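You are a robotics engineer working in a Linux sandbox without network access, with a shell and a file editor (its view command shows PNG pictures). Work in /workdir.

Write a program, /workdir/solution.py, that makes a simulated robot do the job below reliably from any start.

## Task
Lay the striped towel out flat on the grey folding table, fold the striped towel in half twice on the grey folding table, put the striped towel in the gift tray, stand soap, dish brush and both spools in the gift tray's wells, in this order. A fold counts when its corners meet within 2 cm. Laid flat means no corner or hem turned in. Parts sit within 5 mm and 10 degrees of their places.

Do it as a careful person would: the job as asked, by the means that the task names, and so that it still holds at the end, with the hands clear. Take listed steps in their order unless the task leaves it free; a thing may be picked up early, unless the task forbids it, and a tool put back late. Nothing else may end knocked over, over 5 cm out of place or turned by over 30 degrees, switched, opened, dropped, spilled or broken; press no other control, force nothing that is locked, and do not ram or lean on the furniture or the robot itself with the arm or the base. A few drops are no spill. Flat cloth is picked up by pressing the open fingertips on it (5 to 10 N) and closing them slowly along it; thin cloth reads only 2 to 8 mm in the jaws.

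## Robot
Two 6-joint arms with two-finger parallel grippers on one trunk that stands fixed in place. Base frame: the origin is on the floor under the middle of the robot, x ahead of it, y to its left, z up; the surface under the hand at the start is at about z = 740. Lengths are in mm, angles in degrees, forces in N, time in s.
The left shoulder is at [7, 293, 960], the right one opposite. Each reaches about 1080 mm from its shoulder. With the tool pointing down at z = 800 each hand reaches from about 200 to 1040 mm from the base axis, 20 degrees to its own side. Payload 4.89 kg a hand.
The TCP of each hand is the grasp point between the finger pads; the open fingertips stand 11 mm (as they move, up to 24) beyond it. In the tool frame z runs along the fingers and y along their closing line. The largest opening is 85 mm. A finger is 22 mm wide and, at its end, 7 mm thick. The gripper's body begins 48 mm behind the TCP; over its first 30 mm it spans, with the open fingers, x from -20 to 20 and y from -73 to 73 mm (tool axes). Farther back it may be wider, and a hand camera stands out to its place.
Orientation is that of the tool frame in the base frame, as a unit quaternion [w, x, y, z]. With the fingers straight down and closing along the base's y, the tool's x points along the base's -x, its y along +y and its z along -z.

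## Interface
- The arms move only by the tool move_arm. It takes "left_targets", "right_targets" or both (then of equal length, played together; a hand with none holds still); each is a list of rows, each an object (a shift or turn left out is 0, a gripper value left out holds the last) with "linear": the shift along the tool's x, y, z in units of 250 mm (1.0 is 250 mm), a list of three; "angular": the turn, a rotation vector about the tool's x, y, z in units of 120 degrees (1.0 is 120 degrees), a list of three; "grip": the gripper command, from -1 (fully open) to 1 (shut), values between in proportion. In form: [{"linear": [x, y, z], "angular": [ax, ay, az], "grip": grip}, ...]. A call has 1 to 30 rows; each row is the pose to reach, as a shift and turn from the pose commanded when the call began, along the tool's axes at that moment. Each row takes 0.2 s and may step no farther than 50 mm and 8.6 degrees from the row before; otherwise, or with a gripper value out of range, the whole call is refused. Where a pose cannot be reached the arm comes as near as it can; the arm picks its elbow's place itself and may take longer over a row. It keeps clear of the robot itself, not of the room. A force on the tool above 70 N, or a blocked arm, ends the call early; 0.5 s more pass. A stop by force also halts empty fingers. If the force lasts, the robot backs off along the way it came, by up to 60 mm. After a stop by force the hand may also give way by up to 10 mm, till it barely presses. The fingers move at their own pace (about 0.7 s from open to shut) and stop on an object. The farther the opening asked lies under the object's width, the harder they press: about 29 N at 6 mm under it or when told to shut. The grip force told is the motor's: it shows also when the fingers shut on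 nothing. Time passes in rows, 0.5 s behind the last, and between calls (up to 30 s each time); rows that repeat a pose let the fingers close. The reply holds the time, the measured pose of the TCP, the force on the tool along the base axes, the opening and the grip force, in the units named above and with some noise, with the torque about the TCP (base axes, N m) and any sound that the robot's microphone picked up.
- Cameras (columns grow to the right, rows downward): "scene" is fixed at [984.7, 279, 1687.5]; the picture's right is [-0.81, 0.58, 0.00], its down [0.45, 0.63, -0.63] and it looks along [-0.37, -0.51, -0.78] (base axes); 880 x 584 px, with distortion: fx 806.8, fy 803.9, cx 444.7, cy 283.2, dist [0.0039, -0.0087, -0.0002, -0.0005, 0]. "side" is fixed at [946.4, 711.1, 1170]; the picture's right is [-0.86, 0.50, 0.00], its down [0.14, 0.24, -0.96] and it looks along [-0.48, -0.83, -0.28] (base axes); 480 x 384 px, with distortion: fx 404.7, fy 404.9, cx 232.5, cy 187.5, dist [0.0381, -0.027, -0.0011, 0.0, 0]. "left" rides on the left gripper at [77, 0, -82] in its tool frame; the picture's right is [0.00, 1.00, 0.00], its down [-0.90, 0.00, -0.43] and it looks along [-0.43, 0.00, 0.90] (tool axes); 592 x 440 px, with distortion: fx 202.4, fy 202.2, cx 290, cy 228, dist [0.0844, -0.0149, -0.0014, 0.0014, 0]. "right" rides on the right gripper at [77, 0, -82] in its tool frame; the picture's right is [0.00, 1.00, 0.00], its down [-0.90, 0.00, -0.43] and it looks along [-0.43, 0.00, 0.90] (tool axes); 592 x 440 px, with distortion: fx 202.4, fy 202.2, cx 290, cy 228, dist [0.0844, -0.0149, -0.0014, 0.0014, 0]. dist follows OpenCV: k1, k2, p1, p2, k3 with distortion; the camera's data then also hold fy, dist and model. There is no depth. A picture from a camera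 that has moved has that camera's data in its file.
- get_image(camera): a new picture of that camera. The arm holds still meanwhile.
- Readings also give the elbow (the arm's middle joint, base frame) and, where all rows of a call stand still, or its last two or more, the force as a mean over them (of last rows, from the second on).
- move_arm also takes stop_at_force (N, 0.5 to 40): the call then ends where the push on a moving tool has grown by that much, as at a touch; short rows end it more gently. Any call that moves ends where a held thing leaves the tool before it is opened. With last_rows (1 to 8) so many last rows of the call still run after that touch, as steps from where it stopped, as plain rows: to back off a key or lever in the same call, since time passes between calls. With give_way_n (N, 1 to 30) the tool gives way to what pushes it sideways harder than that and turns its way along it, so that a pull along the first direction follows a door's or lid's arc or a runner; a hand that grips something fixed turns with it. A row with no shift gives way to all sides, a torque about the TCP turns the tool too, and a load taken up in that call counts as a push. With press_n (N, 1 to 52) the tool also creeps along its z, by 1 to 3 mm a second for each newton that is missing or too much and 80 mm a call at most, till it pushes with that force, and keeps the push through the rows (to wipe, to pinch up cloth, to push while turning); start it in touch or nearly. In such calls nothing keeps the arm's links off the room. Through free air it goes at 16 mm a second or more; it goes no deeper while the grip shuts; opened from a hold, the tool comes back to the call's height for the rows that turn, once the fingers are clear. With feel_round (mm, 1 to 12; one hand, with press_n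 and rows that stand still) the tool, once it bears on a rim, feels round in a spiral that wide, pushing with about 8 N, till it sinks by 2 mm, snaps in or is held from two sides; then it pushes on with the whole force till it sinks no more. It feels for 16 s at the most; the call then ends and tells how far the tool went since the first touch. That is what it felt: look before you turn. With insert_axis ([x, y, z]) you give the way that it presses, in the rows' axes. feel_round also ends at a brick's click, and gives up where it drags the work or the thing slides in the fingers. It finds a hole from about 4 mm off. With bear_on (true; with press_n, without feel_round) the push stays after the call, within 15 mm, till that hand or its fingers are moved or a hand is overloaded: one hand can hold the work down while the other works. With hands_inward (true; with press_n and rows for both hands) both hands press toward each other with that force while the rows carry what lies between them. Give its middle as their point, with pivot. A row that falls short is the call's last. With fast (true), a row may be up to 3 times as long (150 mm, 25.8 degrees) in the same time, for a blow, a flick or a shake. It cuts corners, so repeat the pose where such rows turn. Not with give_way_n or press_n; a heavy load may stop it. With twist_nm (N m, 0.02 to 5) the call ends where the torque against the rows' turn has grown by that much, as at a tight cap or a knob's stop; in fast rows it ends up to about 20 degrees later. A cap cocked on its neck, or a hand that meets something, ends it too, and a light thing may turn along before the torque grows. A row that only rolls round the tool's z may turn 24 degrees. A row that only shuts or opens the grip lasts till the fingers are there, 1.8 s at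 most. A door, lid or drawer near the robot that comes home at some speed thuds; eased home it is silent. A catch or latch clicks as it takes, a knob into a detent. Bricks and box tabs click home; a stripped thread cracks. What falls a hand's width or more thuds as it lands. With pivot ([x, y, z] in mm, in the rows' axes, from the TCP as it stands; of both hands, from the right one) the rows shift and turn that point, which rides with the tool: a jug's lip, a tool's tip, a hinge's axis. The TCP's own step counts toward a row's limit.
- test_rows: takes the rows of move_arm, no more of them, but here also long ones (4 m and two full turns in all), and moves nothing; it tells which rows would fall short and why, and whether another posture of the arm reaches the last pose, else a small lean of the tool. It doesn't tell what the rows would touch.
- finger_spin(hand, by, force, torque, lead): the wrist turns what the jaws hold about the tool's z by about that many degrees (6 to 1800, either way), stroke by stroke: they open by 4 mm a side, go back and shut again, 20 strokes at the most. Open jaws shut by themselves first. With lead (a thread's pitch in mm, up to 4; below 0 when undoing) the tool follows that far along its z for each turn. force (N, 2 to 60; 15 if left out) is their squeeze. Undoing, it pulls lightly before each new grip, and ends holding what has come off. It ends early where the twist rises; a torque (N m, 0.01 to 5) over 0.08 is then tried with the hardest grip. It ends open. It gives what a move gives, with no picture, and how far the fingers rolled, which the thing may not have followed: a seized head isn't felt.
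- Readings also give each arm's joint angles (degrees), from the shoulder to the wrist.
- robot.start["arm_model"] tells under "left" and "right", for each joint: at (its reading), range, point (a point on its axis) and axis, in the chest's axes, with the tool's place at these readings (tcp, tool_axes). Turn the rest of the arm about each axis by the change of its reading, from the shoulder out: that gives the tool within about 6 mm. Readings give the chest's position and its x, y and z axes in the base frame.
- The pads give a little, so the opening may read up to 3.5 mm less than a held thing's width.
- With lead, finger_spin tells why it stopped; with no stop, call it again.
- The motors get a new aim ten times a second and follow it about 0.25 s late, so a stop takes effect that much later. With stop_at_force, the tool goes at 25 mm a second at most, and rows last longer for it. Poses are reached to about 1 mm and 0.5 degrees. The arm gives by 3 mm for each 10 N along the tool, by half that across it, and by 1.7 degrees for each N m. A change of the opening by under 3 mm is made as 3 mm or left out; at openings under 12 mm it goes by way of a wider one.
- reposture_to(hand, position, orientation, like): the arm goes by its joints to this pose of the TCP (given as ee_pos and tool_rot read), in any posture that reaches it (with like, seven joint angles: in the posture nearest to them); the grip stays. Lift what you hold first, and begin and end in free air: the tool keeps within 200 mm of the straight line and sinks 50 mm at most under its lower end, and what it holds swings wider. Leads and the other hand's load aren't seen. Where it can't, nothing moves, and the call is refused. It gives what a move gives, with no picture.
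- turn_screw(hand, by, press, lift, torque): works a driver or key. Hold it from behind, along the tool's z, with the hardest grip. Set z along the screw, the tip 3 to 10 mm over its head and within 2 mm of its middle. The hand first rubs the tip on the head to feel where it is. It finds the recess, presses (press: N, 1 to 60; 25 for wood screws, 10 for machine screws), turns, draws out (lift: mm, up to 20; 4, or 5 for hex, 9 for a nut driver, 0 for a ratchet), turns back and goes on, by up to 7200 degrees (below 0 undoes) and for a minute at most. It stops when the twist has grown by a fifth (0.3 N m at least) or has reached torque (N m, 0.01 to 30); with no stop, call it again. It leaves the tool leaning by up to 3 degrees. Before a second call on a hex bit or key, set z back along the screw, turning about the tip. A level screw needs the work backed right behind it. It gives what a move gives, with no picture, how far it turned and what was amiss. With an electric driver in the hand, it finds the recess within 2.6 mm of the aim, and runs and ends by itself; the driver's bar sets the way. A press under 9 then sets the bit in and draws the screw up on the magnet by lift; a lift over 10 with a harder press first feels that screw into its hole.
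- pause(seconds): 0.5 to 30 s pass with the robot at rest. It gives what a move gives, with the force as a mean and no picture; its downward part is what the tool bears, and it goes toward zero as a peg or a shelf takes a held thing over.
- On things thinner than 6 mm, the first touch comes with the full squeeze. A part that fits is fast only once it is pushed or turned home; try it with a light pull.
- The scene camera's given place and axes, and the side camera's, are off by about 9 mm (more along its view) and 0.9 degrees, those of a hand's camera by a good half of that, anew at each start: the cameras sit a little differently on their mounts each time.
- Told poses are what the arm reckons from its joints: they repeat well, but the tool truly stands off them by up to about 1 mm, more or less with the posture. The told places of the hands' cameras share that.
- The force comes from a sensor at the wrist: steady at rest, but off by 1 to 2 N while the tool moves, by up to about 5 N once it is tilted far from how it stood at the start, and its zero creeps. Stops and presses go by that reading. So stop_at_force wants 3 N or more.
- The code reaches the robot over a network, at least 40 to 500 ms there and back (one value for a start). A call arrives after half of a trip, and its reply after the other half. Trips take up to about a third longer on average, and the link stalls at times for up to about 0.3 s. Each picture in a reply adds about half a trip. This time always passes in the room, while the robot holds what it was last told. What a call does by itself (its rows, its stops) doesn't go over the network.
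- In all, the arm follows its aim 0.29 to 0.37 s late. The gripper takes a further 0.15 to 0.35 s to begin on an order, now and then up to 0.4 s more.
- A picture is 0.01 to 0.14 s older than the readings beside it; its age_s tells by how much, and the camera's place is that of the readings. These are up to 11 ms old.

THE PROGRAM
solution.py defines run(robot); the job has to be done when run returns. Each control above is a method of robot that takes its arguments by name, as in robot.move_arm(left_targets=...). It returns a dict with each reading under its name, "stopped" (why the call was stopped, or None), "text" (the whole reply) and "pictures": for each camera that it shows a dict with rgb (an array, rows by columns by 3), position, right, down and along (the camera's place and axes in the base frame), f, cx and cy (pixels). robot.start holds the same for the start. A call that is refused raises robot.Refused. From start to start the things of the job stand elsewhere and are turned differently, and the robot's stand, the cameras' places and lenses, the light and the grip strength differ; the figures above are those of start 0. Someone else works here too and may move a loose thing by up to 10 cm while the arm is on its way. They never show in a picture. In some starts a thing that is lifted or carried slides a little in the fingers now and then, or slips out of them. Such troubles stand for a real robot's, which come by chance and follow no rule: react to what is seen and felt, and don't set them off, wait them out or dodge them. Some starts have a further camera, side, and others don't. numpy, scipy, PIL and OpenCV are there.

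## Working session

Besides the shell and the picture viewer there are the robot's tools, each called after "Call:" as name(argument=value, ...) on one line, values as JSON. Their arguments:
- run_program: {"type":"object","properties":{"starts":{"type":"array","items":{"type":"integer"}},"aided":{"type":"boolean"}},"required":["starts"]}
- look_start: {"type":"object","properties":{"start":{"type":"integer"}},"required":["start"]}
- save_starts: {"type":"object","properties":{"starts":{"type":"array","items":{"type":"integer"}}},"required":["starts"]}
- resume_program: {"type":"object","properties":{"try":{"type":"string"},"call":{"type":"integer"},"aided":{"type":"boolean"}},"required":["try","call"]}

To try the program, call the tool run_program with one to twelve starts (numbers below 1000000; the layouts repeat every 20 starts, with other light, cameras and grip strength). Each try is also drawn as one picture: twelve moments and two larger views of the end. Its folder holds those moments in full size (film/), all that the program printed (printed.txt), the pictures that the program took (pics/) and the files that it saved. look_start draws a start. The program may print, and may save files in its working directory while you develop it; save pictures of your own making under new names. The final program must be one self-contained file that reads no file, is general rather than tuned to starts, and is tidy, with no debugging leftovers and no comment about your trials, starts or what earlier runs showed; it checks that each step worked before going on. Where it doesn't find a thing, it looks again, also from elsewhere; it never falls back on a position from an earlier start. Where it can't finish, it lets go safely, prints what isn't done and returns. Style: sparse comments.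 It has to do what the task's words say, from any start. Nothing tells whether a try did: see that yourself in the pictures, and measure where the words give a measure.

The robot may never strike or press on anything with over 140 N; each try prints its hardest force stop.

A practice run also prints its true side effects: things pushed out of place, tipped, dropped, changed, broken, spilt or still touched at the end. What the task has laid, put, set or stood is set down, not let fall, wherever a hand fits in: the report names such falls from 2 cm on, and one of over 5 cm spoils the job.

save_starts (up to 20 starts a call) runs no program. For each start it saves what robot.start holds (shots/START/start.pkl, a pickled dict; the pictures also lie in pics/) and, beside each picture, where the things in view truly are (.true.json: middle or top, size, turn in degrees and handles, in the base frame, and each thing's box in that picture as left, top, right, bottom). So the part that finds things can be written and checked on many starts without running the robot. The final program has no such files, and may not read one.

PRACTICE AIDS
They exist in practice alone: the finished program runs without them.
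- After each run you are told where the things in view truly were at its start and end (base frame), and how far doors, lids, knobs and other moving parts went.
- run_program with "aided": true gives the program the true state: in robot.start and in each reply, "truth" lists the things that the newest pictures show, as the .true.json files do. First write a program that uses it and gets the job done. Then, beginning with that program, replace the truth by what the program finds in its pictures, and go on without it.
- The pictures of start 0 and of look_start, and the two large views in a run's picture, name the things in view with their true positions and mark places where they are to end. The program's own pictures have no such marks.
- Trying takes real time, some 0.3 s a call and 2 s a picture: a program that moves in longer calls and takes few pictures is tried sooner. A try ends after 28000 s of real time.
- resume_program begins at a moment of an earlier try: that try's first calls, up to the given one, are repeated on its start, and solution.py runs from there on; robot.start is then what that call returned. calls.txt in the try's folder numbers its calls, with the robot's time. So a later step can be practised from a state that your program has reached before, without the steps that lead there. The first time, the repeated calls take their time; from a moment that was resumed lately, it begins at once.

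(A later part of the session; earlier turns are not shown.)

```bash
cd /workdir; ls; wc -l src/*.py solution.py; diff src_bak_083/60_job.py src/60_job.py
```

```text
__pycache__
dev
pics
runs
shots
solution.py
src
src_bak_042
src_bak_063
src_bak_068
src_bak_072
src_bak_076
src_bak_080
src_bak_083
src_bak_084
start0
view
    61 src/10_base.py
   242 src/20_rig.py
    93 src/30_camera.py
    78 src/40_tray.py
   236 src/50_towel.py
   147 src/55_parts.py
   582 src/60_job.py
   194 src/70_wells.py
    24 src/80_run.py
  1625 solution.py
  3282 total
5c5,8
<     def survey_room(self, _):
---
>     def has_time(self, attempt):
>         return attempt == 0 or self.rig.state["clock"] < PATIENCE
> 
>     def survey_room(self, _attempt):
19c22
<         for attempt in range(3):
---
>         for _ in range(3):
92,93c95,96
<         rig = self.rig
<         rig.must({h: moved(p, (TABLE + tip_reach(p[6]) + (16 if thick else 7) - p[2]) * Z, p[6]) for h, (p, _) in grasps.items()}, pace=30, hold=thick)
---
>         rig, level = self.rig, TABLE + (16 if thick else 7)
>         rig.must({h: moved(p, (level + tip_reach(p[6]) - p[2]) * Z, p[6]) for h, (p, _) in grasps.items()}, pace=30, hold=thick)
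99c102,103
<                     for h, (_, slide) in grasps.items() for p in [rig.aim[h]] for w in [(1 - t) * p[6]]} for t in (0.25, 0.5, 0.75, 1, 1)), press_n=force)
---
>                     for h, (_, slide) in grasps.items() for p in [rig.aim[h]] for w in [(1 - t) * p[6]]}
>                    for t in (0.25, 0.5, 0.75, 1, 1)), press_n=force)
190c194,195
<                 room = rig.clearance(grasps, {h: moved(p, 100 * Z) for h, p in grasps.items()}, self.holding(span, self.middle, 1040), skip=1, enough=5)
---
>                 lifted = {h: moved(p, 100 * Z) for h, p in grasps.items()}
>                 room = rig.clearance(grasps, lifted, self.holding(span, self.middle, 1040), skip=1, enough=5)
240c245
<         """Hangs the towel by a hem and lays it down again until it lies flat; gives its corners."""
---
>         """Hangs the towel by a hem and lays it down again until it lies flat and within reach; gives the plan of the first fold."""
242c247
<         for attempt in range(40):
---
>         for attempt in filter(self.has_time, range(40)):
248,250c253,256
<                 if ring is not None:
<                     return ring
<                 cloth = self.see_towel()
---
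>                 plan = ring is not None and self.plan_fold(ring)
>                 if plan:
>                     return plan
>                 cloth, under = self.see_towel(), under or stalls == 1
260,261c266,267
<             side = 0
<             for _, ends in sorted(pairs, key=lambda p: 0.05 * (p[1][0].hem == last) - p[0]) if narrow < 2 and stalls < 2 + 3 * (best > 0.85 * LONG * WIDE) else ():
---
>             side, gaining = 0, narrow < 2 and stalls < (5 if best > 0.85 * LONG * WIDE else 2)
>             for _, ends in sorted(pairs, key=lambda p: 0.05 * (p[1][0].hem == last) - p[0]) if gaining else ():
295c301,302
<             if rig.clearance({**rig.HOME, "right": first}, {"right": aside}, {"left": moved(seconds[1], 70 * Z, 36)}, {"left": seconds[1]}, skip=1, enough=0) < 0:
---
>             legs = {**rig.HOME, "right": first}, {"right": aside}, {"left": moved(seconds[1], 70 * Z, 36)}, {"left": seconds[1]}
>             if rig.clearance(*legs, skip=1, enough=0) < 0:
317c324
<             goals = {h: rig.view_pose(h, at_height(places[i], level), 165) for h, i in hands.items()}
---
>             goals = {h: rig.view_pose(at_height(places[i], level), 165) for h, i in hands.items()}
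322,323c329,330
<                 views = {i: rig.look_at(at_height(places[i], level), [(k, 165, 0, (lean, 0)) for lean in (0, -20, 20) for k in (h, HANDS[h == "left"])])
<                          for h, i in hands.items()}
---
>                 options = {i: [(k, 165, 0, (lean, 0)) for lean in (0, -20, 20) for k in (h, HANDS[h == "left"])] for h, i in hands.items()}
>                 views = {i: rig.look_at(at_height(places[i], level), ways) for i, ways in options.items()}
336c343,344
<             seen = [cloth and next((c for c in cloth.corners() if c.score > 0.8 and length(c.xy - p) < 45 and c.inward @ (sheet.mean(0) - p) > 60), None)
---
>             seen = [cloth and next((c for c in cloth.corners()
>                                     if c.score > 0.8 and length(c.xy - p) < 45 and c.inward @ (sheet.mean(0) - p) > 60), None)
350c358
<                 if length(cut) > min(36, 0.75 * cuts[i] - 1):
---
>                 if length(cut) > min(50, 0.75 * cuts[i] - 1):
375c383
<         for attempt in range(3):
---
>         for _ in range(3):
386c394
<     def lay_path(hold, end, toward, hang, lean, floor=TABLE):
---
>     def lay_path(hold, end, toward, hang, lean, floor=TABLE, least=0):
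393c401
<                                  p[3] + spin, tilt * lean * toward) for h, p in hold.items()})
---
>                                  p[3] + spin, max(tilt, least) * lean * toward) for h, p in hold.items()})
396,398c404,406
<     def fold_long(self, ring, opening=38):
<         """Pinches the middle line, lifts the towel so that its halves hang together, and lays it over; gives where it lies."""
<         rig, options, toward, line = self.rig, [], -Y[:2], unit(ring[2:].mean(0) - ring[:2].mean(0))
---
>     def plan_fold(self, ring, opening=38):
>         """The grasps on the middle line, the path that lays the halves over and where they will lie; None if there is no room."""
>         toward, line = -Y[:2], unit(ring[2:].mean(0) - ring[:2].mean(0))
400c408,411
<         for hands, x, shift, *turns in product(permutations(HANDS), (620, 570), (0, 40), (0, -180, 180), (0, -180, 180)):
---
>         if min(self.tray.distance(places)) < opening / 2 + 15:
>             return None
>         for turns, tilt, need, x, shift, hands in product(sorted(product((0, -180, 180), repeat=2), key=length), (0, 0.25, 0.5), (20, 3),
>                                                           (620, 570), (0, 40), permutations(HANDS)):
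403c414
<             path = self.lay_path(hold, centre + (LONG / 4 - 7) * toward, toward, (LONG - opening) / 2 + 5, 40)
---
>             path = self.lay_path(hold, centre + (LONG / 4 - 7) * toward, toward, (LONG - opening) / 2 + 5, 40, least=tilt)
405,414c416,426
<             room = rig.clearance(hold, *path, skip=1, enough=3)
<             cost = 620 - x + shift + sum(abs(p[3]) for p in hold.values())
<             options.append((min(room, 30) - cost / 20 if room > 3 else -np.inf, hold, path, centre))
<         room, hold, path, centre = max(options, key=lambda o: o[0])
<         if room > -np.inf and min(self.tray.distance(places)) > opening / 2 + 15:
<             rig.travel(**{h: moved(p, 50 * Z, opening) for h, p in hold.items()})
<             if self.pinch({h: (p, (0, 0)) for h, p in hold.items()}):
<                 if not rig.move(*path[:2], pace=25, hold=8) and min(map(rig.width, HANDS)) > 0.8 and not rig.move(*path[2:-1], pace=22):
<                     rig.grip(left=24, right=24)
<                     rig.move(path[-1], pace=15)
---
>             if self.rig.clearance(hold, *path, skip=1, enough=need) > need:
>                 return hold, path, centre
> 
>     def fold_long(self, hold, path, centre):
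>         """Pinches the middle line, lifts the towel so that its halves hang together, and lays it over; gives how it lies."""
>         rig = self.rig
>         rig.travel(**{h: moved(p, 50 * Z, p[6]) for h, p in hold.items()})
>         if self.pinch({h: (p, (0, 0)) for h, p in hold.items()}):
>             if not rig.move(*path[:2], pace=25, hold=8) and min(map(rig.width, HANDS)) > 0.8 and not rig.move(*path[2:-1], pace=22):
>                 rig.grip(left=24, right=24)
>                 rig.move(path[-1], pace=15)
416c428,431
<         return centre
---
>         pack = self.see_pack(centre, TABLE + 5)
>         if not pack or np.abs(pack.size - (LONG / 2, WIDE)).max() > 25:
>             raise Trouble("the first fold is uneven")
>         return pack
450c465,466
<             return [{h: tipped(at_height(p, TABLE + z), p[3], -tilt * lean * goals[h].inward) for h in HANDS for p in [grasps[h] + k * (ends[h] - grasps[h])]}
---
>             return [{h: tipped(at_height(p, TABLE + z), p[3], -tilt * lean * goals[h].inward)
>                      for h in HANDS for p in [grasps[h] + k * (ends[h] - grasps[h])]}
484c500
<         if not self.is_packet(pack):
---
>         if not self.is_packet(pack) or pack.size[1] > 132:
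498a515
>         lift, *_, end = self.lay_path(held, place + (69 - grip) * toward, toward, 139 - grip, 0, floor)
501,503c518,520
<             path = self.lay_path(held, place + (69 - grip) * toward, toward, 139 - grip, 0, floor)
<             path = [{h: moved(p, 30 * Z) for h, p in path[0].items()}] + [{h: moved(p, at_height(-b * toward, rise)) + pose(0 * Z, 0, k * lean * toward, 0) for h, p in path[-1].items()}
<                                                    for b, rise, k in ((back, 126, 1), (back, 66, 1), (86, 44, 0.8), (36, 14, 0.3), (0, 0, 0))]
---
>             path = [{h: moved(p, 30 * Z) for h, p in lift.items()}]
>             path += [{h: pose(p[:3] + at_height(-b * toward, rise), p[3], k * lean * toward) for h, p in end.items()}
>                      for b, rise, k in ((back, 126, 1), (back, 66, 1), (86, 44, 0.8), (36, 14, 0.3), (0, 0, 0))]
535c552
<         return corner.score > 0.85 and length(corner.overhang) < slack + 1.5
---
>         return corner.score > 0.85 and length(corner.overhang) < slack + 0.5
537,544c554,557
<     def stowed(self, slack):
<         """Whether the packet lies within the bay with its corners together."""
<         pack = self.see_pack(self.tray.bay(), TABLE + 15, seek=False)
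<         if not self.neat(pack, TABLE + 16, slack):
<             return False
<         depth = self.tray.depth_in_bay(pack.at(*np.array(list(product(*zip(pack.low, (pack.high[0], pack.low[1] + 128))))).T)).min()
<         self.note("bay depth %.0f" % depth)
<         return depth > -4
---
>     def in_bay(self, pack):
>         corners = pack.at(*np.array(list(product(*zip(pack.low, (pack.high[0], pack.low[1] + 128))))).T)
>         self.note("bay depth %.0f" % self.tray.depth_in_bay(corners).min())
>         return self.tray.depth_in_bay(corners).min() > -4
548c561
<         slack = 13 + attempt / 4
---
>         slack = 13 + attempt / 5
552,562c565,577
<         pack = self.see_pack(self.fold_long(self.flatten()), TABLE + 5)
<         if not pack or np.abs(pack.size - (LONG / 2, WIDE)).max() > 25:
<             raise Trouble("the first fold is uneven")
<         self.carry_packet(self.fold_across(pack, slack))
<         pack = self.see_pack(self.rest, TABLE + 10)
<         if not self.neat(pack, TABLE + 12, slack):
<             raise Trouble("the towel's corners do not meet")
<         self.check_tray()
<         self.carry_packet(pack, to_bay=True)
<         if not self.stowed(slack):
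<             raise Trouble("the towel does not lie neatly in the tray")
---
>         pack = self.fold_across(self.fold_long(*self.flatten()), slack)
>         for _ in range(2):
>             self.carry_packet(pack)
>             pack = self.see_pack(self.rest, TABLE + 10)
>             if self.neat(pack, TABLE + 12, slack):
>                 self.check_tray()
>                 self.carry_packet(pack, to_bay=True)
>                 pack = self.see_pack(self.tray.bay(), TABLE + 15, seek=False)
>                 if self.neat(pack, TABLE + 16, slack) and self.in_bay(pack):
>                     return
>             if not self.is_packet(pack):
>                 break
>         raise Trouble("the towel's corners do not meet")
```

```bash
cd /workdir; cat src/60_job.py
```

```text
class Job:
    def __init__(self, robot):
        self.rig = Rig(robot)

    def has_time(self, attempt):
        return attempt == 0 or self.rig.state["clock"] < PATIENCE

    def survey_room(self, _attempt):
        """Finds the tray, calibrates both hand cameras on it, and finds the wall and the table's near edge."""
        rig = self.rig
        views = [View(rig.state["pictures"][h], h, rig.mounts) for h in HANDS if h in rig.state.get("pictures", {})]
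        sights = [Tray.sight(v) for v in views]
        for hand, x, y in (("right", 520, -300), ("left", 560, 0), ("right", 700, -300), ("left", 560, 300)):
            if max((s[1] for s in sights), default=0) > 0.65:
                break
            rig.travel(**{hand: pose((x, y, 1060), opening=85)})
            views.append(rig.look(hand))
            sights.append(Tray.sight(views[-1]))
        self.tray, fit = max(sights, key=lambda s: s[1])
        if fit < 0.5:
            raise Trouble("the gift tray was not found")
        for _ in range(3):
            middle = self.tray.world(vec(35, 0, Tray.PLATE))
            plans = [("right", 300, 0, (0, 0)), ("right", 230, 0, (-20, 10)), ("right", 250, 80, (0, 20)), ("right", 230, 140, (-15, 5)),
                     ("left", 300, 0, (0, 25)), ("left", 270, 80, (-10, 35)), ("left", 250, -70, (-15, 20))]
            for hand, distance, yaw, lean in plans:
                views.append(rig.look_at(middle, [(hand, distance + k, yaw, np.add(lean, (-k / 5, k / 3))) for k in (0, 25, 50)]))
            rig.travel(left=pose(at_height(middle[:2] + (60, 370), 1020), opening=85), right=pose(at_height(middle[:2] - (60, 0), 1060), opening=85))
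            views = [v for v in views if v] + [rig.look(h) for h in HANDS]
            tray, fit = self.tray.refine(views, rig.mounts)
            if fit > 0.7:
                self.tray = tray
                break
            self.tray, views = Tray.sight(views[-1])[0], []
            rig.mounts.update({h: np.zeros(6) for h in HANDS})
        else:
            raise Trouble("the cameras could not be checked against the tray")
        x, y = self.tray.place[:2]
        rig.wall = y - 128 - self.step_in(views, (x + 50, y - 140), -Y, 450, 150, 1)
        self.edge = x - 127 - self.step_in(views, (x - 135, y + 150), -X, 250, 250, -1)
        rig.back = self.edge + 690
        self.middle = vec(np.clip(560, self.edge + 200, self.edge + 330), y + 126 + LONG / 2 + 65)
        self.rest = vec(max(590, self.edge + 190), self.middle[1])

    def find_tray(self, views):
        """Follows the tray, which may have been pushed."""
        tray, fit = self.tray.refine(views, reaches=(8, 5, 3, 2.5))
        self.note("tray %s %.2f" % (tray.place - self.tray.place, fit))
        if fit < 0.45:
            tray, fit = max((Tray.sight(v)[0].refine(views) for v in views), key=lambda f: f[1])
        if fit > 0.45:
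            self.tray = tray

    def check_tray(self):
        self.find_tray([self.rig.look_at(self.tray.world((35, 0, Tray.PLATE)), [("right", 300, 0, (lean, 0)) for lean in (0, -20, 20)])])

    @staticmethod
    def step_in(views, origin, way, far, wide, sign):
        """How far from the origin, along the way, a straight line crosses at which the table turns brighter (sign 1) or darker."""
        points = at_height(origin, TABLE) + np.arange(0, far, 2)[:, None, None] * way + np.arange(-wide, wide, 4)[:, None] * np.cross(way, Z)
        rises = []
        for view in views:
            values, seen = view.sample(view.log.mean(2), points)
            rises.append(np.where(seen[6:] & seen[:-6], sign * (values[6:] - values[:-6]), np.nan))
        rises = np.ma.masked_invalid(np.hstack(rises))
        return 2 * np.argmax(np.ma.median(rises, axis=1).filled(0) * (rises.count(1) > 40)) + 6

    def off_table(self, points):
        return (points[..., 0] < self.edge - 10) | (points[..., 1] < self.tray.place[1] - 110)

    def see_towel(self, near=None, hands=HANDS):
        """Looks with the given hands, and again from elsewhere until all of the towel shows."""
        rig, views = self.rig, []
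        centre, cloth = self.middle if near is None else near, None
        for shift in ((0, 0), (0, 0), (-130, 0), (130, 0), (0, 200), (0, -200)):
            for k in (1, 0.9, 0.8, 0.6, 0.4):
                x, y = k * (centre + shift) + (1 - k) * vec(500, 0)
                goals = {h: pose((x + 35, y + SIDE[h] * 120 * (len(hands) - 1), 1010), opening=85) for h in hands}
                if rig.clearance(goals, skip=1) > 10:
                    rig.travel(**goals)
                    views += [rig.look(h) for h in hands]
                    break
            cloth = Cloth(views, self.middle - (0, 35), vec(380, 495), self.off_table)
            if cloth.whole or (len(hands) == 1 and cloth.area > 4000):
                break
            if cloth.area > 1000:
                centre = (cloth.points.min(0) + cloth.points.max(0)) / 2
        if cloth.area < 4000:
            raise Trouble("the striped towel was not found")
        cloth.views = views
        return cloth

    def pinch(self, grasps, force=8, thick=False):
        """Presses the open fingertips on the cloth and shuts them slowly; grasps map hands to (pose, slide while closing)."""
        rig, level = self.rig, TABLE + (16 if thick else 7)
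        rig.must({h: moved(p, (level + tip_reach(p[6]) - p[2]) * Z, p[6]) for h, (p, _) in grasps.items()}, pace=30, hold=thick)
        for rows in (7 if thick else 3, 4, 4):
            rig.move({h: moved(rig.aim[h]) for h in grasps}, hold=rows, press_n=force)
            if all(rig.force(h)[2] > 0.6 * force for h in grasps):
                break
        rig.move(*({h: moved(p, at_height(np.multiply(t, slide), (tip_reach(w) - tip_reach(p[6])) / 2), w)
                    for h, (_, slide) in grasps.items() for p in [rig.aim[h]] for w in [(1 - t) * p[6]]}
                   for t in (0.25, 0.5, 0.75, 1, 1)), press_n=force)
        return all(rig.width(h) > 0.8 for h in grasps)

    def unpinch(self, ways, opening):
        """Opens the fingers pressed on the cloth, so that one stays and the other draws the cloth out along its way."""
        rig = self.rig
        rig.move({h: moved(rig.aim[h]) for h in ways}, hold=5, press_n=6)
        rig.move(*({h: moved(rig.aim[h], at_height(w / 2 * way, tip_reach(w) - tip_reach(0)), w) for h, way in ways.items()}
                   for w in np.linspace(16, opening, 4)), press_n=6)

    def stroke(self, places, shifts, force=5):
        """Presses the shut fingertips on the cloth at two places and slides them by the shifts; a hand with none pins the cloth."""
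        rig, options = self.rig, []
        for order, turned in product(((0, 1), (1, 0)), product((0, 60, -60), repeat=2)):
            start = {h: pose(at_height(places[i], TABLE + tip_reach(0) + 7), yaw, opening=0) for h, i, yaw in zip(HANDS, order, turned)}
            end = {h: moved(start[h], at_height(shifts[i], 0)) for h, i in zip(HANDS, order)}
            options.append((min(rig.clearance(start, end, skip=1, enough=0), 25) - sum(map(abs, turned)) / 30, order, start))
            if options[-1][0] > 20:
                break
        room, order, start = max(options, key=lambda o: o[0])
        if room < 0 or min(self.tray.distance(np.add(places, shifts))) < 20:
            return False
        rig.travel(TABLE + 70, **{h: moved(p, 30 * Z, 0) for h, p in start.items()})
        rig.must(start, pace=30)
        sliding = {h: at_height(shifts[i], 0) for h, i in zip(HANDS, order) if length(shifts[i])}
        for h in set(HANDS) - set(sliding):
            rig.move({h: moved(rig.aim[h])}, hold=5, press_n=16, bear_on=True)
        rig.move({h: moved(rig.aim[h]) for h in sliding}, hold=3, press_n=force)
        rig.move({h: moved(rig.aim[h], shift) for h, shift in sliding.items()}, pace=8, hold=1, press_n=force)
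        rig.move({h: moved(rig.aim[h], 45 * Z) for h in HANDS}, pace=25)
        return True

    def grasp_poses(self, xy, yaws, opening):
        if max(self.tray.distance(xy) - 8, self.tray.depth_in_bay(xy)) < opening / 2 + 14 or xy[0] < self.edge + 25:
            return []
        return [pose(at_height(xy, TABLE + 40), yaw, opening=opening) for yaw in sorted(yaws, key=abs) if abs(yaw) < 215]

    def hang_out(self, places, skip=0, opening=44, force=9):
        """Hangs the towel from one of the places (point, closing line) and draws it out, so that its farthest corner trails."""
        rig = self.rig
        for k in range(0, 90, 15):
            x, start = max(520, self.edge + 135) - k, max(self.tray.place[1] + 165, -90) + k
            top = pose((x, start, 1250))
            if rig.clearance({"left": moved(top, 12 * Z), "right": rig.HOME["right"]}, skip=1) > 5:
                break
        options, rests = [], [moved(rig.HOME["right"], by) for by in (0 * Z, vec(-40, -120, 0))]
        for xy, way in places:
            for rest, grasp in product(rests, self.grasp_poses(xy, bearing(way) + vec(-270, -90, 90, 270), opening) if xy is not None else ()):
                if rig.clearance({"left": grasp, "right": rest}, {"left": top}, skip=1, enough=5) > 5:
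                    options.append((grasp, rest))
                    break
        if not options:
            raise Trouble("no part of the towel can be reached")
        grasp, rest = options[skip % len(options)]
        rig.travel(left=moved(grasp, 60 * Z, opening), right=rest)
        if not self.pinch({"left": (grasp, (0, 0))}, force, thick=True):
            return False
        rise = moved(rig.aim["left"], 140 * Z)
        if rig.move({"left": rise}, {"left": top}, pace=40, hold=4) or rig.width("left") < 0.8:
            return False
        path = [{"left": pose((x, start + ahead, z))} for ahead, z in ((15, 1215), (150, 1150), (530, TABLE + 105))]
        return not rig.move(*path, pace=36) and rig.width("left") > 0.8

    def take_trailing_tip(self):
        rig = self.rig
        held = rig.at("left")[:2]
        cloth, beyond = self.see_towel(held - (0, 350), ["right"]), held + (0, 150)
        tip = cloth.points[np.linalg.norm(cloth.points - beyond, axis=1).argmax()]
        corners = [c for c in cloth.corners() if c.score > 0.84 and length(c.xy - beyond) > length(tip - beyond) - 40]
        self.note("trailing", cloth, corners)
        xy, way = cloth.spot(corners[0].xy if corners else tip, 44, unit(held - tip))
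        for grasp in self.grasp_poses(xy, [wrap(bearing(way) - 90)], 44) if xy is not None else ():
            if rig.clearance({"right": moved(grasp, 90 * Z, 44)}, {"right": grasp}, enough=5) > 5:
                rig.must({"right": moved(grasp, 90 * Z, 44)})
                return self.pinch({"right": (grasp, 22 * way)}, thick=True)

    def take_pair(self, cloth, ends, opening):
        """Pinches a hem at both ends; gives the side, along x, on which the towel will hang from the hands."""
        rig, options = self.rig, []
        places = [(c.at(17 + opening / 2, 10), c.along) if c.score else cloth.spot(c.at(25, 8), opening, c.along) for c in ends]
        if any(xy is None for xy, _ in places):
            return 0
        for order in ((0, 1), (1, 0)):
            choices = []
            for h, i in zip(HANDS, order):
                xy, way = places[i]
                yaw = wrap(bearing(way) + 90 * SIDE[h])
                choices.append(self.grasp_poses(xy, [yaw, yaw - 360 * np.sign(yaw)], opening))
            for pair in product(*choices):
                grasps = dict(zip(HANDS, pair))
                span = length(pair[0][:2] - pair[1][:2]) - 45
                lifted = {h: moved(p, 100 * Z) for h, p in grasps.items()}
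                room = rig.clearance(grasps, lifted, self.holding(span, self.middle, 1040), skip=1, enough=5)
                if room > 5:
                    options.append((abs(pair[0][3]) + abs(pair[1][3]) - 3 * min(room, 30), order, grasps))
        if not options:
            return 0
        _, order, grasps = min(options, key=lambda o: o[0])
        rig.travel(**{h: moved(p, 60 * Z, opening) for h, p in grasps.items()})
        if not self.pinch({h: (grasps[h], opening / 2 * places[i][1]) for h, i in zip(HANDS, order)}, thick=not ends[1].score):
            return 0
        yaw = grasps[HANDS[order.index(0)]][3]
        return np.sign(ends[0].inward @ heading(yaw))

    @staticmethod
    def holding(span, xy, z, lean=0):
        return {h: pose((xy[0], xy[1] + SIDE[h] * span / 2, z), 0, (lean, 0)) for h in HANDS}

    def stretch_and_lay(self, side, across=False, over=False):
        """Draws the towel taut between the hands and drags it down so that it trails to the given side; gives the span."""
        rig = self.rig
        span = length(rig.at("left")[:2] - rig.at("right")[:2]) - 5
        x, y = self.middle + (0, 30 * across)
        lift = [{h: moved(rig.aim[h], Z * max(0, TABLE + 125 - rig.aim[h][2])) for h in HANDS}, self.holding(span, (x, y), 1045)]
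        if rig.clearance(*lift, skip=1, enough=5) < 5 or rig.move(*lift, pace=36):
            return 0
        if "force" not in str(rig.move(self.holding(480, (x, y), 1045), pace=5, stop_at_force=3.5)) or min(map(rig.width, HANDS)) < 0.8:
            return 0
        span = rig.at("left")[1] - rig.at("right")[1] - 4
        self.note("span %.0f" % span)
        y = max(y, self.tray.place[1] + 126 + span / 2 + 95)
        end = x - side * (WIDE / 2 - 20)
        for run, lean in ((390, 0), (390, -12), (390, -24), (340, -24), (280, -24)):
            path = [self.holding(span, (max(end + side * run * k, 270), y), z, lean * k)
                    for k, z in ((1, 1015), (0.62, 955), (0.08, TABLE + 72), (0, TABLE + 62))]
            if rig.clearance(*path, enough=0) > 0:
                break
        if rig.move(path[0], pace=30, hold=2) or rig.move(*path[1:], pace=30):
            return 0
        if over:
            rig.move(self.holding(span - 20, (end - side * 25, y), TABLE + 40), pace=12)
            return span
        # The last bit goes back and inward, which sweeps the hanging corners out from under the hem.
        if rig.move(self.holding(span - 50, (end + side * 12, y), TABLE + 29), pace=12):
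            return 0
        rig.move({h: moved(rig.aim[h]) for h in HANDS}, hold=4, press_n=6)
        spread = ((0, 8, 12), (0, 16, 24), (0, 24, 36), (0, 30, 46), (8, 37, 46), (15, 44, 46), (22, 50, 46), (27, 53, 46))
        rig.move(*({h: moved(rig.aim[h], vec(-side * back, SIDE[h] * out, tip_reach(w) - tip_reach(0)), w) for h in HANDS}
                   for back, out, w in spread), press_n=6)
        return span

    def flatten(self):
        """Hangs the towel by a hem and lays it down again until it lies flat and within reach; gives the plan of the first fold."""
        rig, hung, stalls, best, last, narrow = self.rig, 0, 0, 0, None, 0
        for attempt in filter(self.has_time, range(40)):
            cloth, under = self.see_towel(), False
            ring = cloth.sheet()
            self.note("flatten %d %.2f" % (attempt, cloth.area / LONG / WIDE), cloth, cloth.corners())
< truncated lines 251-348 >
...ak
            sheet = sheet + np.median([seen[i].xy - sheet[i] for i in whole], axis=0)
            ring = np.array([c.xy if i in whole else p for i, (c, p) in enumerate(zip(seen, sheet))])
            short = np.triu(full - np.linalg.norm(ring[:, None] - ring, axis=2)) - 3 * np.isfinite(shortfalls)
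            self.note("smooth %s whole %s" % (short[np.triu_indices(4, 1)].round(), whole))
            inner = ring + 12 * np.array([unit(sheet.mean(0) - p) for p in ring])
            if len(whole) < 4:
                gaps = {i: min(cloths[i].points - ring[i], key=length, default=vec(99, 0)) for i in set(range(4)) - set(whole)}
                i, cut = max(gaps.items(), key=lambda g: length(g[1]))
                self.note("flap %d %s" % (i, cut))
                if length(cut) > min(50, 0.75 * cuts[i] - 1):
                    return None, cuts[i] < np.inf
                cuts[i] = length(cut)
                way = unit(cut + (inner[i] - ring[i]) / 2)
                flap = (2 * length(cut) + 8) * way
                done = self.stroke([ring[i] + flap, ring[i] + 240 * unit(way + unit(inner[i] - ring[i]))], [-flap - 4 * way, vec(0, 0)], 4)
            elif short.max() > slack:
                pair = np.unravel_index(short.argmax(), short.shape)
                if short.max() > 0.8 * shortfalls[pair]:
                    return None, short.max() > 6
                shortfalls[pair] = short.max()
                apart = (short.max() / 2 + 6) * unit(ring[pair[0]] - ring[pair[1]])
                done = self.stroke(inner[list(pair)], [apart, -apart])
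            else:
                pack = Pack(self.see_towel())
                widths = [np.ptp(pack.extent(1, u)) - WIDE for u in np.linspace(pack.low[0] + 25, pack.high[0] - 25, 9)]
                lengths = [np.ptp(pack.extent(0, v, 32)) - LONG for v in np.linspace(pack.low[1] + 45, pack.high[1] - 45, 4)]
                self.note("edges %s %s" % (np.round(widths), np.round(lengths)))
                return ring if min(widths) > -10 and min(lengths) > -16 else None, False
            if not done:
                break
        return None, False

    def see_pack(self, near, level, seek=True):
        """The folded towel from straight above; it is sought if it does not lie near the place."""
        for _ in range(3):
            view = self.rig.look_at(at_height(near, level), [(h, 290, 0, (lean, 0)) for lean in (0, -20) for h in HANDS[::-1]])
            cloth = view and Cloth([view], near, 220, self.off_table, 1, level)
            pack = Pack(cloth) if cloth and cloth.area > 4000 else None
            if not seek or (pack and length(pack.middle - near) < 25):
                break
            points = (cloth if pack else self.see_towel()).points
            near = (points.min(0) + points.max(0)) / 2
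        return pack

    @staticmethod
    def lay_path(hold, end, toward, hang, lean, floor=TABLE, least=0):
        """Poses that lift a towel which hangs by `hang`, drag it down along `toward` and end at `end`."""
        middle, across = np.mean([p[:2] for p in hold.values()], axis=0), vec(-toward[1], toward[0])
        spin = wrap(4 * (bearing(toward) - next(iter(hold.values()))[3])) / 4
        path = [{h: pose(at_height(p, floor + hang + 60), p[3]) for h, p in hold.items()}]
        for back, height, tilt in ((hang + 140, hang + 48, 0), (hang + 70, hang + 20, 0), (hang - 32, hang - 20, 0.3), (30, 52, 0.9), (0, 35, 1)):
            path.append({h: pose(at_height(end - back * toward + (turn(Z, spin)[:2, :2] @ (p[:2] - middle) @ across) * across, floor + height),
                                 p[3] + spin, max(tilt, least) * lean * toward) for h, p in hold.items()})
        return path

    def plan_fold(self, ring, opening=38):
        """The grasps on the middle line, the path that lays the halves over and where they will lie; None if there is no room."""
        toward, line = -Y[:2], unit(ring[2:].mean(0) - ring[:2].mean(0))
        places = [ring[:2].mean(0) + 15 * line, ring[2:].mean(0) - 15 * line]
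        if min(self.tray.distance(places)) < opening / 2 + 15:
            return None
        for turns, tilt, need, x, shift, hands in product(sorted(product((0, -180, 180), repeat=2), key=length), (0, 0.25, 0.5), (20, 3),
                                                          (620, 570), (0, 40), permutations(HANDS)):
            hold = {h: pose(at_height(p, TABLE + 40), wrap(2 * bearing(line)) / 2 + t, opening=opening) for h, p, t in zip(hands, places, turns)}
            centre = vec(max(x, self.middle[0]), self.middle[1] + shift)
            path = self.lay_path(hold, centre + (LONG / 4 - 7) * toward, toward, (LONG - opening) / 2 + 5, 40, least=tilt)
            path.append({h: moved(p, -45 * axes_of(p)[:, 2]) for h, p in path[-1].items()})
            if self.rig.clearance(hold, *path, skip=1, enough=need) > need:
                return hold, path, centre

    def fold_long(self, hold, path, centre):
        """Pinches the middle line, lifts the towel so that its halves hang together, and lays it over; gives how it lies."""
        rig = self.rig
        rig.travel(**{h: moved(p, 50 * Z, p[6]) for h, p in hold.items()})
        if self.pinch({h: (p, (0, 0)) for h, p in hold.items()}):
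            if not rig.move(*path[:2], pace=25, hold=8) and min(map(rig.width, HANDS)) > 0.8 and not rig.move(*path[2:-1], pace=22):
                rig.grip(left=24, right=24)
                rig.move(path[-1], pace=15)
        self.put_down()
        pack = self.see_pack(centre, TABLE + 5)
        if not pack or np.abs(pack.size - (LONG / 2, WIDE)).max() > 25:
            raise Trouble("the first fold is uneven")
        return pack

    def top_corner(self, guess, level, reach=30):
        view = self.rig.look_at(at_height(guess.at(10, 10), level), [(h, 165, 0, (lean, 0)) for lean in (0, -20, 20) for h in HANDS])
        if not view:
            raise Trouble("a corner of the towel is out of sight")
        corner = Cloth([view], guess.at(20, 40), 100, self.off_table, 1, level).top_corner(guess, reach)
        self.note("top", mark=corner)
        return corner

    def take_corners(self, corners, grasps):
        """Pinches both layers at each of the corners, more widely where one stayed behind; gives how much cloth each hand has gathered."""
        rig, gathered = self.rig, {}
        rig.travel(TABLE + 90, **{h: moved(p, 35 * Z, p[6]) for h, p in grasps.items()})
        for force, draw in ((6, 11.5), (8, 6), (10, 6)):
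            self.pinch({h: (p, (p[6] / 2 - draw) * corners[h].inward) for h, p in grasps.items()}, force, thick=True)
            self.note("pinched %s" % [round(rig.width(h), 1) for h in corners])
            gathered.update({h: p[6] for h, p in grasps.items()})
            thin = {h: -corners[h].inward for h in grasps if rig.width(h) < (3.6 if h == "left" else 2.8)}
            if not thin:
                return gathered
            opening = max(gathered.values())
            self.unpinch(thin, opening)
            grasps = {h: moved(rig.aim[h], at_height(-way, 20), opening + 2) for h, way in thin.items()}
            rig.move({h: moved(rig.aim[h], 20 * Z) for h in thin}, grasps, hold=2)

    def turn_over(self, loose, goals):
        """Turns the loose corners over onto their goals; gives how far the pinch has drawn the towel."""
        rig, seen = self.rig, goals["left"]
        grasps = {h: pose(at_height(c.at(12, 22.5), TABLE + 40), bearing(c.along), opening=40) for h, c in loose.items()}
        gathered = {h: p[6] for h, p in grasps.items()}

        def arc(shift, lean):
            ends = {h: pose(at_height(c.at(12, gathered[h] - 3) + shift, TABLE + 40), bearing(c.along)) for h, c in goals.items()}
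            return [{h: tipped(at_height(p, TABLE + z), p[3], -tilt * lean * goals[h].inward)
                     for h in HANDS for p in [grasps[h] + k * (ends[h] - grasps[h])]}
                    for k, z, tilt in ((0.14, 45, 0), (0.3, 72, 0.1), (0.45, 85, 0.3), (0.75, 66, 0.75), (1, 26, 1))]

        lean = next((k for k in (50, 42, 34, 25) if rig.clearance(grasps, *arc(0, k), skip=1, enough=3) > 3), None)
        gathered = lean and self.take_corners(loose, grasps)
        if not gathered:
            raise Trouble("the folded towel could not be taken by its corners")
        if rig.move(*arc(0, lean)[:3], pace=18):
            rig.move(arc(0, lean)[2], pace=18)
        now = Cloth([rig.look("left")], seen.at(20, 40), 100, step=1, level=TABLE + 9).top_corner(seen, 22)
        self.note("flight %s lean %d" % ([round(rig.width(h), 1) for h in loose], lean), mark=now)
        shift, slipped = now.xy - seen.xy if now.score > 0.55 else 8 * seen.inward, rig.width("left") < 3.3
        if rig.move(*arc(shift, lean)[3:], pace=15, hold=1):
            rig.move(arc(shift, lean)[-1], pace=15, hold=1)
        rig.grip(left=24, right=24)
        back = {h: moved(rig.aim[h], -30 * axes_of(rig.aim[h])[:, 2]) for h in HANDS}
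        rig.move(back, pace=10)
        rig.move({h: pose(at_height(p[:2] + 25 * goals[h].inward, TABLE + 125), p[3]) for h, p in back.items()})
        if slipped:
            raise Trouble("a layer slipped out of the fingers in the second fold")
        return shift

    def fold_across(self, pack, slack):
        """Checks the first fold and turns the far half onto the near one; gives the packet if it has landed true."""
        goals, loose = ({h: self.top_corner(pack.corner(int(h == "left"), far), TABLE + 7, 20) for h in HANDS} for far in (0, 1))
        near, far = goals["left"], loose["left"]
        excess = [2 * length(c["left"].xy - c["right"].xy) + 4 - LONG for c in (goals, loose)]
        under = [vec(e if c.overhang[0] < 3 else -c.overhang[0], d.overhang[1] - c.overhang[1]) for e, c, d in zip(excess, (near, far), (far, near))]
        self.note("fold1 size %s excess %s under %s" % (pack.size, np.round(excess), np.round(under).tolist()))
        if min(near.score, far.score) < 0.7 or max(map(length, under)) > slack + 1 or abs(length(near.xy - far.xy) - WIDE) > 12:
            raise Trouble("the corners do not meet after the first fold")
        shift = self.turn_over(loose, goals)
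        pack = self.see_pack(near.at(98, 66) + shift, TABLE + 13)
        self.note("turned landing %s" % (pack and pack.size.round().tolist()))
        if not self.is_packet(pack) or pack.size[1] > 132:
            raise Trouble("a layer stayed behind in the second fold")
        return pack

    @staticmethod
    def is_packet(pack):
        return pack is not None and abs(pack.size[0] - 198) < 16 and abs(pack.size[1] - 116) < 25

    def carry_packet(self, pack, to_bay=False, grip=63):
        """Takes the packet by its last crease, one finger on it and one beside it, so that its hems hang straight, and lays it down."""
        place, toward, floor = (self.tray.bay(), self.tray.turn[:2, 0], Tray.FLOOR) if to_bay else (self.rest, X[:2], TABLE)
        rig, opening, inward = self.rig, grip + 10, -pack.across
        spots = {h: pack.at(pack.low[0] + pack.size[0] / 2 + 76 * SIDE[h], pack.low[1] + 133 - grip + opening / 2) for h in HANDS}
        hold = {h: pose(at_height(p, TABLE + 40), bearing(-inward) - 90 * SIDE[h], opening=opening) for h, p in spots.items()}
        held = {h: moved(p, at_height(opening / 2 * inward, 0)) for h, p in hold.items()}
        lift, *_, end = self.lay_path(held, place + (69 - grip) * toward, toward, 139 - grip, 0, floor)
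        for back, lean in product((136, 116), (0, 12, 24, -12)):
            # The hems trail over the tray's rim, which keeps them from being tucked under.
            path = [{h: moved(p, 30 * Z) for h, p in lift.items()}]
            path += [{h: pose(p[:3] + at_height(-b * toward, rise), p[3], k * lean * toward) for h, p in end.items()}
                     for b, rise, k in ((back, 126, 1), (back, 66, 1), (86, 44, 0.8), (36, 14, 0.3), (0, 0, 0))]
            if rig.clearance(hold, *path, skip=1, enough=0) > 0 and rig.clearance({"left": moved(path[1]["left"], 15 * X)}, skip=1) > -np.inf:
                break
        else:
            raise Trouble("the towel cannot be carried from where it lies")
        self.note("stow drag %d lean %d" % (back, lean))
        rig.travel(**{h: moved(p, 50 * Z, opening) for h, p in hold.items()})
        if self.pinch({h: (p, opening / 2 * inward) for h, p in hold.items()}, thick=True):
            self.note("stow pinched")
            if not (rig.move(path[0], pace=25, hold=3) or rig.move(*path[1:3], pace=30, hold=3) or rig.move(*path[3:], pace=22)):
                self.unpinch({h: toward for h in HANDS}, grip - 4)
                rig.move({h: moved(rig.aim[h], 90 * Z) for h in HANDS})
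        self.put_down()

    def put_down(self):
        """Lowers whatever cloth the hands still hold, opens them and lifts them clear."""
        rig = self.rig
        holding = [h for h in HANDS if rig.aim[h][6] < 12 and rig.width(h) > 0.8 and rig.aim[h][2] > TABLE + 70]
        if holding:
            rig.move({h: moved(rig.aim[h], (TABLE + 70 - rig.aim[h][2]) * Z) for h in holding}, pace=35)
        rig.grip(**{h: max(50, rig.aim[h][6]) for h in HANDS})
        low = {h: p for h, p in rig.aim.items() if p[2] < TABLE + 125}
        if low:
            rig.move({h: pose(at_height(p, TABLE + 130), p[3]) for h, p in low.items()})

    def neat(self, pack, level, slack):
        """Whether the packet's corners lie together."""
        if not self.is_packet(pack):
            self.note("judge none %s" % (pack and pack.size))
            return False
        corner = self.top_corner(pack.corner(1, 0), level, 25)
        self.note("judge %.2f size %s overhang %s" % (corner.score, pack.size, corner.overhang))
        return corner.score > 0.85 and length(corner.overhang) < slack + 0.5

    def in_bay(self, pack):
        corners = pack.at(*np.array(list(product(*zip(pack.low, (pack.high[0], pack.low[1] + 128))))).T)
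        self.note("bay depth %.0f" % self.tray.depth_in_bay(corners).min())
        return self.tray.depth_in_bay(corners).min() > -4

    def place_towel(self, attempt):
        """One go at the towel, from however it lies to the bay."""
        slack = 13 + attempt / 5
        if attempt:
            self.check_tray()
            self.unfold()
        pack = self.fold_across(self.fold_long(*self.flatten()), slack)
        for _ in range(2):
            self.carry_packet(pack)
            pack = self.see_pack(self.rest, TABLE + 10)
            if self.neat(pack, TABLE + 12, slack):
                self.check_tray()
                self.carry_packet(pack, to_bay=True)
                pack = self.see_pack(self.tray.bay(), TABLE + 15, seek=False)
                if self.neat(pack, TABLE + 16, slack) and self.in_bay(pack):
                    return
            if not self.is_packet(pack):
                break
        raise Trouble("the towel's corners do not meet")

    def note(self, *a, **k):
        pass
```

```bash
cd /workdir; sed -n 244,345p src/60_job.py; cat src/80_run.py src/10_base.py; for f in src/*.py; do b=$(basename $f); diff -q src_bak_083/$b $f; done
```

```text
    def flatten(self):
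        """Hangs the towel by a hem and lays it down again until it lies flat and within reach; gives the plan of the first fold."""
        rig, hung, stalls, best, last, narrow = self.rig, 0, 0, 0, None, 0
        for attempt in filter(self.has_time, range(40)):
            cloth, under = self.see_towel(), False
            ring = cloth.sheet()
            self.note("flatten %d %.2f" % (attempt, cloth.area / LONG / WIDE), cloth, cloth.corners())
            if ring is not None:
                ring, under = self.smooth(ring, 4 + attempt / 6)
                plan = ring is not None and self.plan_fold(ring)
                if plan:
                    return plan
                cloth, under = self.see_towel(), under or stalls == 1
            corners = cloth.corners()
            stalls, best = (0, cloth.area) if cloth.area > 1.04 * best else (stalls + 1, best)
            good = [c for c in corners if c.score > 0.85]
            pairs = [(a.score + b.score + length(a.xy - b.xy) / LONG + 0.2 * (a.whole + b.whole), (a, b))
                     for a, b in combinations(good, 2) if a.hem == b.hem and 190 < length(a.xy - b.xy) < LONG + 20]
            for corner in good:
                end, run = cloth.hem_end(corner)
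                if run > 290:
                    pairs.append((corner.score + 0.7 + run / LONG, (corner, end)))
            side, gaining = 0, narrow < 2 and stalls < (5 if best > 0.85 * LONG * WIDE else 2)
            for _, ends in sorted(pairs, key=lambda p: 0.05 * (p[1][0].hem == last) - p[0]) if gaining else ():
                side = self.take_pair(cloth, ends, 30 if stalls and best < 0.65 * LONG * WIDE else 40)
                if side or rig.aim["left"][6] == 0:
                    self.note("pair %s %s side %d under %d" % (ends[0].xy, ends[1].xy, side, under))
                    last = ends[0].hem
                    break
            if side:
                # Cloth that is tucked under the towel comes free when the towel is turned over.
                span = self.stretch_and_lay(-side if under else side, over=under)
                narrow = narrow + 1 if span < 265 and best > 0.7 * LONG * WIDE and not under else 0
            elif rig.aim["left"][6] > 0:
                places = [(c.at(32, 15), c.along) for c in corners if c.score > 0.86]
                places += [cloth.spot(tip, 44) for tip in (*cloth.tips(), cloth.points.mean(0))]
                if self.hang_out(places, hung // 2) and self.take_trailing_tip():
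                    self.stretch_and_lay(1, across=True)
                hung, stalls, best, last, narrow = hung + 1, 0, 0, None, 0
            self.put_down()
        raise Trouble("the towel could not be laid flat")

    def unfold(self):
        """Opens a folded towel by its two uppermost corners, which share a hem: a small, light pinch takes one layer alone."""
        rig = self.rig
        for opening in (27, 30):
            pack = Pack(self.see_towel())
            if pack.size[0] > 0.6 * LONG or abs(pack.along[0]) > 0.5:
                return
            if self.tray.distance(pack.middle) < 30:
                self.carry_packet(pack)
                pack = Pack(self.see_towel())
            top = self.top_corner(pack.corner(1, 0), TABLE + 10)
            below = top.shifted(-np.clip(top.overhang, 0, 20) / 2 @ [top.along, top.inward])
            first, *seconds = (pose(at_height(c.at(inset + w / 2, 13), TABLE + 40), bearing(c.along) + 90, opening=w)
                               for c, inset, w in ((top, 3, opening), (below, 8, 30), (below, 12, 36)))
            aside = pose(at_height(top.at(122, 132), TABLE + 85), first[3])
            legs = {**rig.HOME, "right": first}, {"right": aside}, {"left": moved(seconds[1], 70 * Z, 36)}, {"left": seconds[1]}
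            if rig.clearance(*legs, skip=1, enough=0) < 0:
                return
            rig.travel(**{**rig.HOME, "right": moved(first, 50 * Z, opening)})
            held = self.pinch({"right": (first, (0, 0))}, 6, thick=True)
            self.note("unfold first %.1f" % rig.width("right"))
            if held:
                rig.move({"right": moved(first, 25 * Z)}, {"right": aside}, pace=25)
                for second in seconds:
                    rig.move({"left": moved(second, 50 * Z, second[6])}, hold=3)
                    if self.pinch({"left": (second, (0, 0))}, 7, thick=True):
                        self.note("unfold second %.1f" % rig.width("left"))
                        self.stretch_and_lay(1)
                        break
            self.put_down()
            if held:
                return

    def close_ups(self, places, level=TABLE + 2):
        """The cloth round each of the places as seen from close above; None where no hand gets there."""
        rig, found = self.rig, [None] * len(places)
        for pair in np.argsort([p[0] for p in places]).reshape(-1, 2):
            hands = dict(zip(HANDS, sorted(pair, key=lambda i: -places[i][1])))
            goals = {h: rig.view_pose(at_height(places[i], level), 165) for h, i in hands.items()}
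            if rig.clearance(goals, skip=1) > 15:
                rig.travel(TABLE + 60, **goals)
                views = {i: rig.look(h) for h, i in hands.items()}
            else:
                options = {i: [(k, 165, 0, (lean, 0)) for lean in (0, -20, 20) for k in (h, HANDS[h == "left"])] for h, i in hands.items()}
                views = {i: rig.look_at(at_height(places[i], level), ways) for i, ways in options.items()}
            for i, view in views.items():
                found[i] = view and Cloth([view], places[i], 100, step=1, level=level)
        return found

    def smooth(self, sheet, slack):
        """Strokes the open towel flat and square; gives its corners or None, and whether a corner is caught under it."""
        # A slight shear this way brings the lower layer of the first fold out to the far hem, where it has to be pinched.
        ring = sheet - np.outer((0, 5, 5, 0), X[:2])
        full = np.linalg.norm(ring[:, None] - ring, axis=2)
        cuts, shortfalls = np.full(4, np.inf), np.full((4, 4), np.inf)
        for _ in range(10):
            cloths = self.close_ups(ring)
            seen = [cloth and next((c for c in cloth.corners()
                                    if c.score > 0.8 and length(c.xy - p) < 45 and c.inward @ (sheet.mean(0) - p) > 60), None)
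                    for cloth, p in zip(cloths, sheet)]
def succeeds(job, step, attempt):
    """Runs a step; whatever goes wrong in it, the hands let go and draw back."""
    try:
        step(attempt)
        return True
    except Exception as trouble:
        print(f"Setback: {trouble}.")
        job.note("setback %s" % trouble, error=trouble)
        with suppress(job.rig.robot.Refused):
            job.put_down()
            job.rig.retreat()
        return False


def run(robot):
    job = Job(robot)
    steps = [("finding the gift tray", job.survey_room, 3), ("folding the towel and laying it in the tray", job.place_towel, 12),
             ("standing the parts in their wells", Wells(job).fill, 3)]
    for i, (_, step, tries) in enumerate(steps):
        if not any(succeeds(job, step, attempt) for attempt in filter(job.has_time, range(tries))):
            print("Not done:", "; ".join(name for name, *_ in steps[i:]) + ".")
            return
    job.rig.retreat()
    print("Done.")
"""Flatten and fold the striped towel, lay it in the gift tray and stand the four parts in the wells."""
from contextlib import suppress
from copy import copy
from functools import cached_property
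from itertools import combinations, permutations, product

import cv2
import numpy as np
from scipy import ndimage
from scipy.optimize import least_squares
from scipy.spatial.transform import Rotation

HANDS = ("left", "right")
SIDE = {"left": 1, "right": -1}
X, Y, Z = np.eye(3)
TABLE = 740.0
PATIENCE = 6000  # seconds after which nothing is begun anew


class Trouble(Exception):
    pass


def vec(*values):
    return np.array(values, float)


def unit(v):
    return np.asarray(v, float) / (np.linalg.norm(v) + 1e-12)


def length(v):
    return float(np.linalg.norm(v))


def at_height(p, z):
    return vec(p[0], p[1], z)


def heading(deg):
    return vec(np.cos(np.radians(deg)), np.sin(np.radians(deg)))


def bearing(v):
    return float(np.degrees(np.arctan2(v[1], v[0])))


def wrap(deg):
    return (deg + 180) % 360 - 180


def turn(axis, deg):
    x, y, z = unit(axis)
    K = np.array([[0, -z, y], [z, 0, -x], [-y, x, 0]])
    return np.eye(3) + np.sin(np.radians(deg)) * K + (1 - np.cos(np.radians(deg))) * K @ K


def down(yaw=0.0):
    return turn(Z, yaw) @ np.diag([-1.0, 1.0, -1.0])


Files src_bak_083/10_base.py and src/10_base.py differ
Files src_bak_083/20_rig.py and src/20_rig.py differ
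Files src_bak_083/50_towel.py and src/50_towel.py differ
Files src_bak_083/55_parts.py and src/55_parts.py differ
Files src_bak_083/60_job.py and src/60_job.py differ
Files src_bak_083/70_wells.py and src/70_wells.py differ
Files src_bak_083/80_run.py and src/80_run.py differ
```

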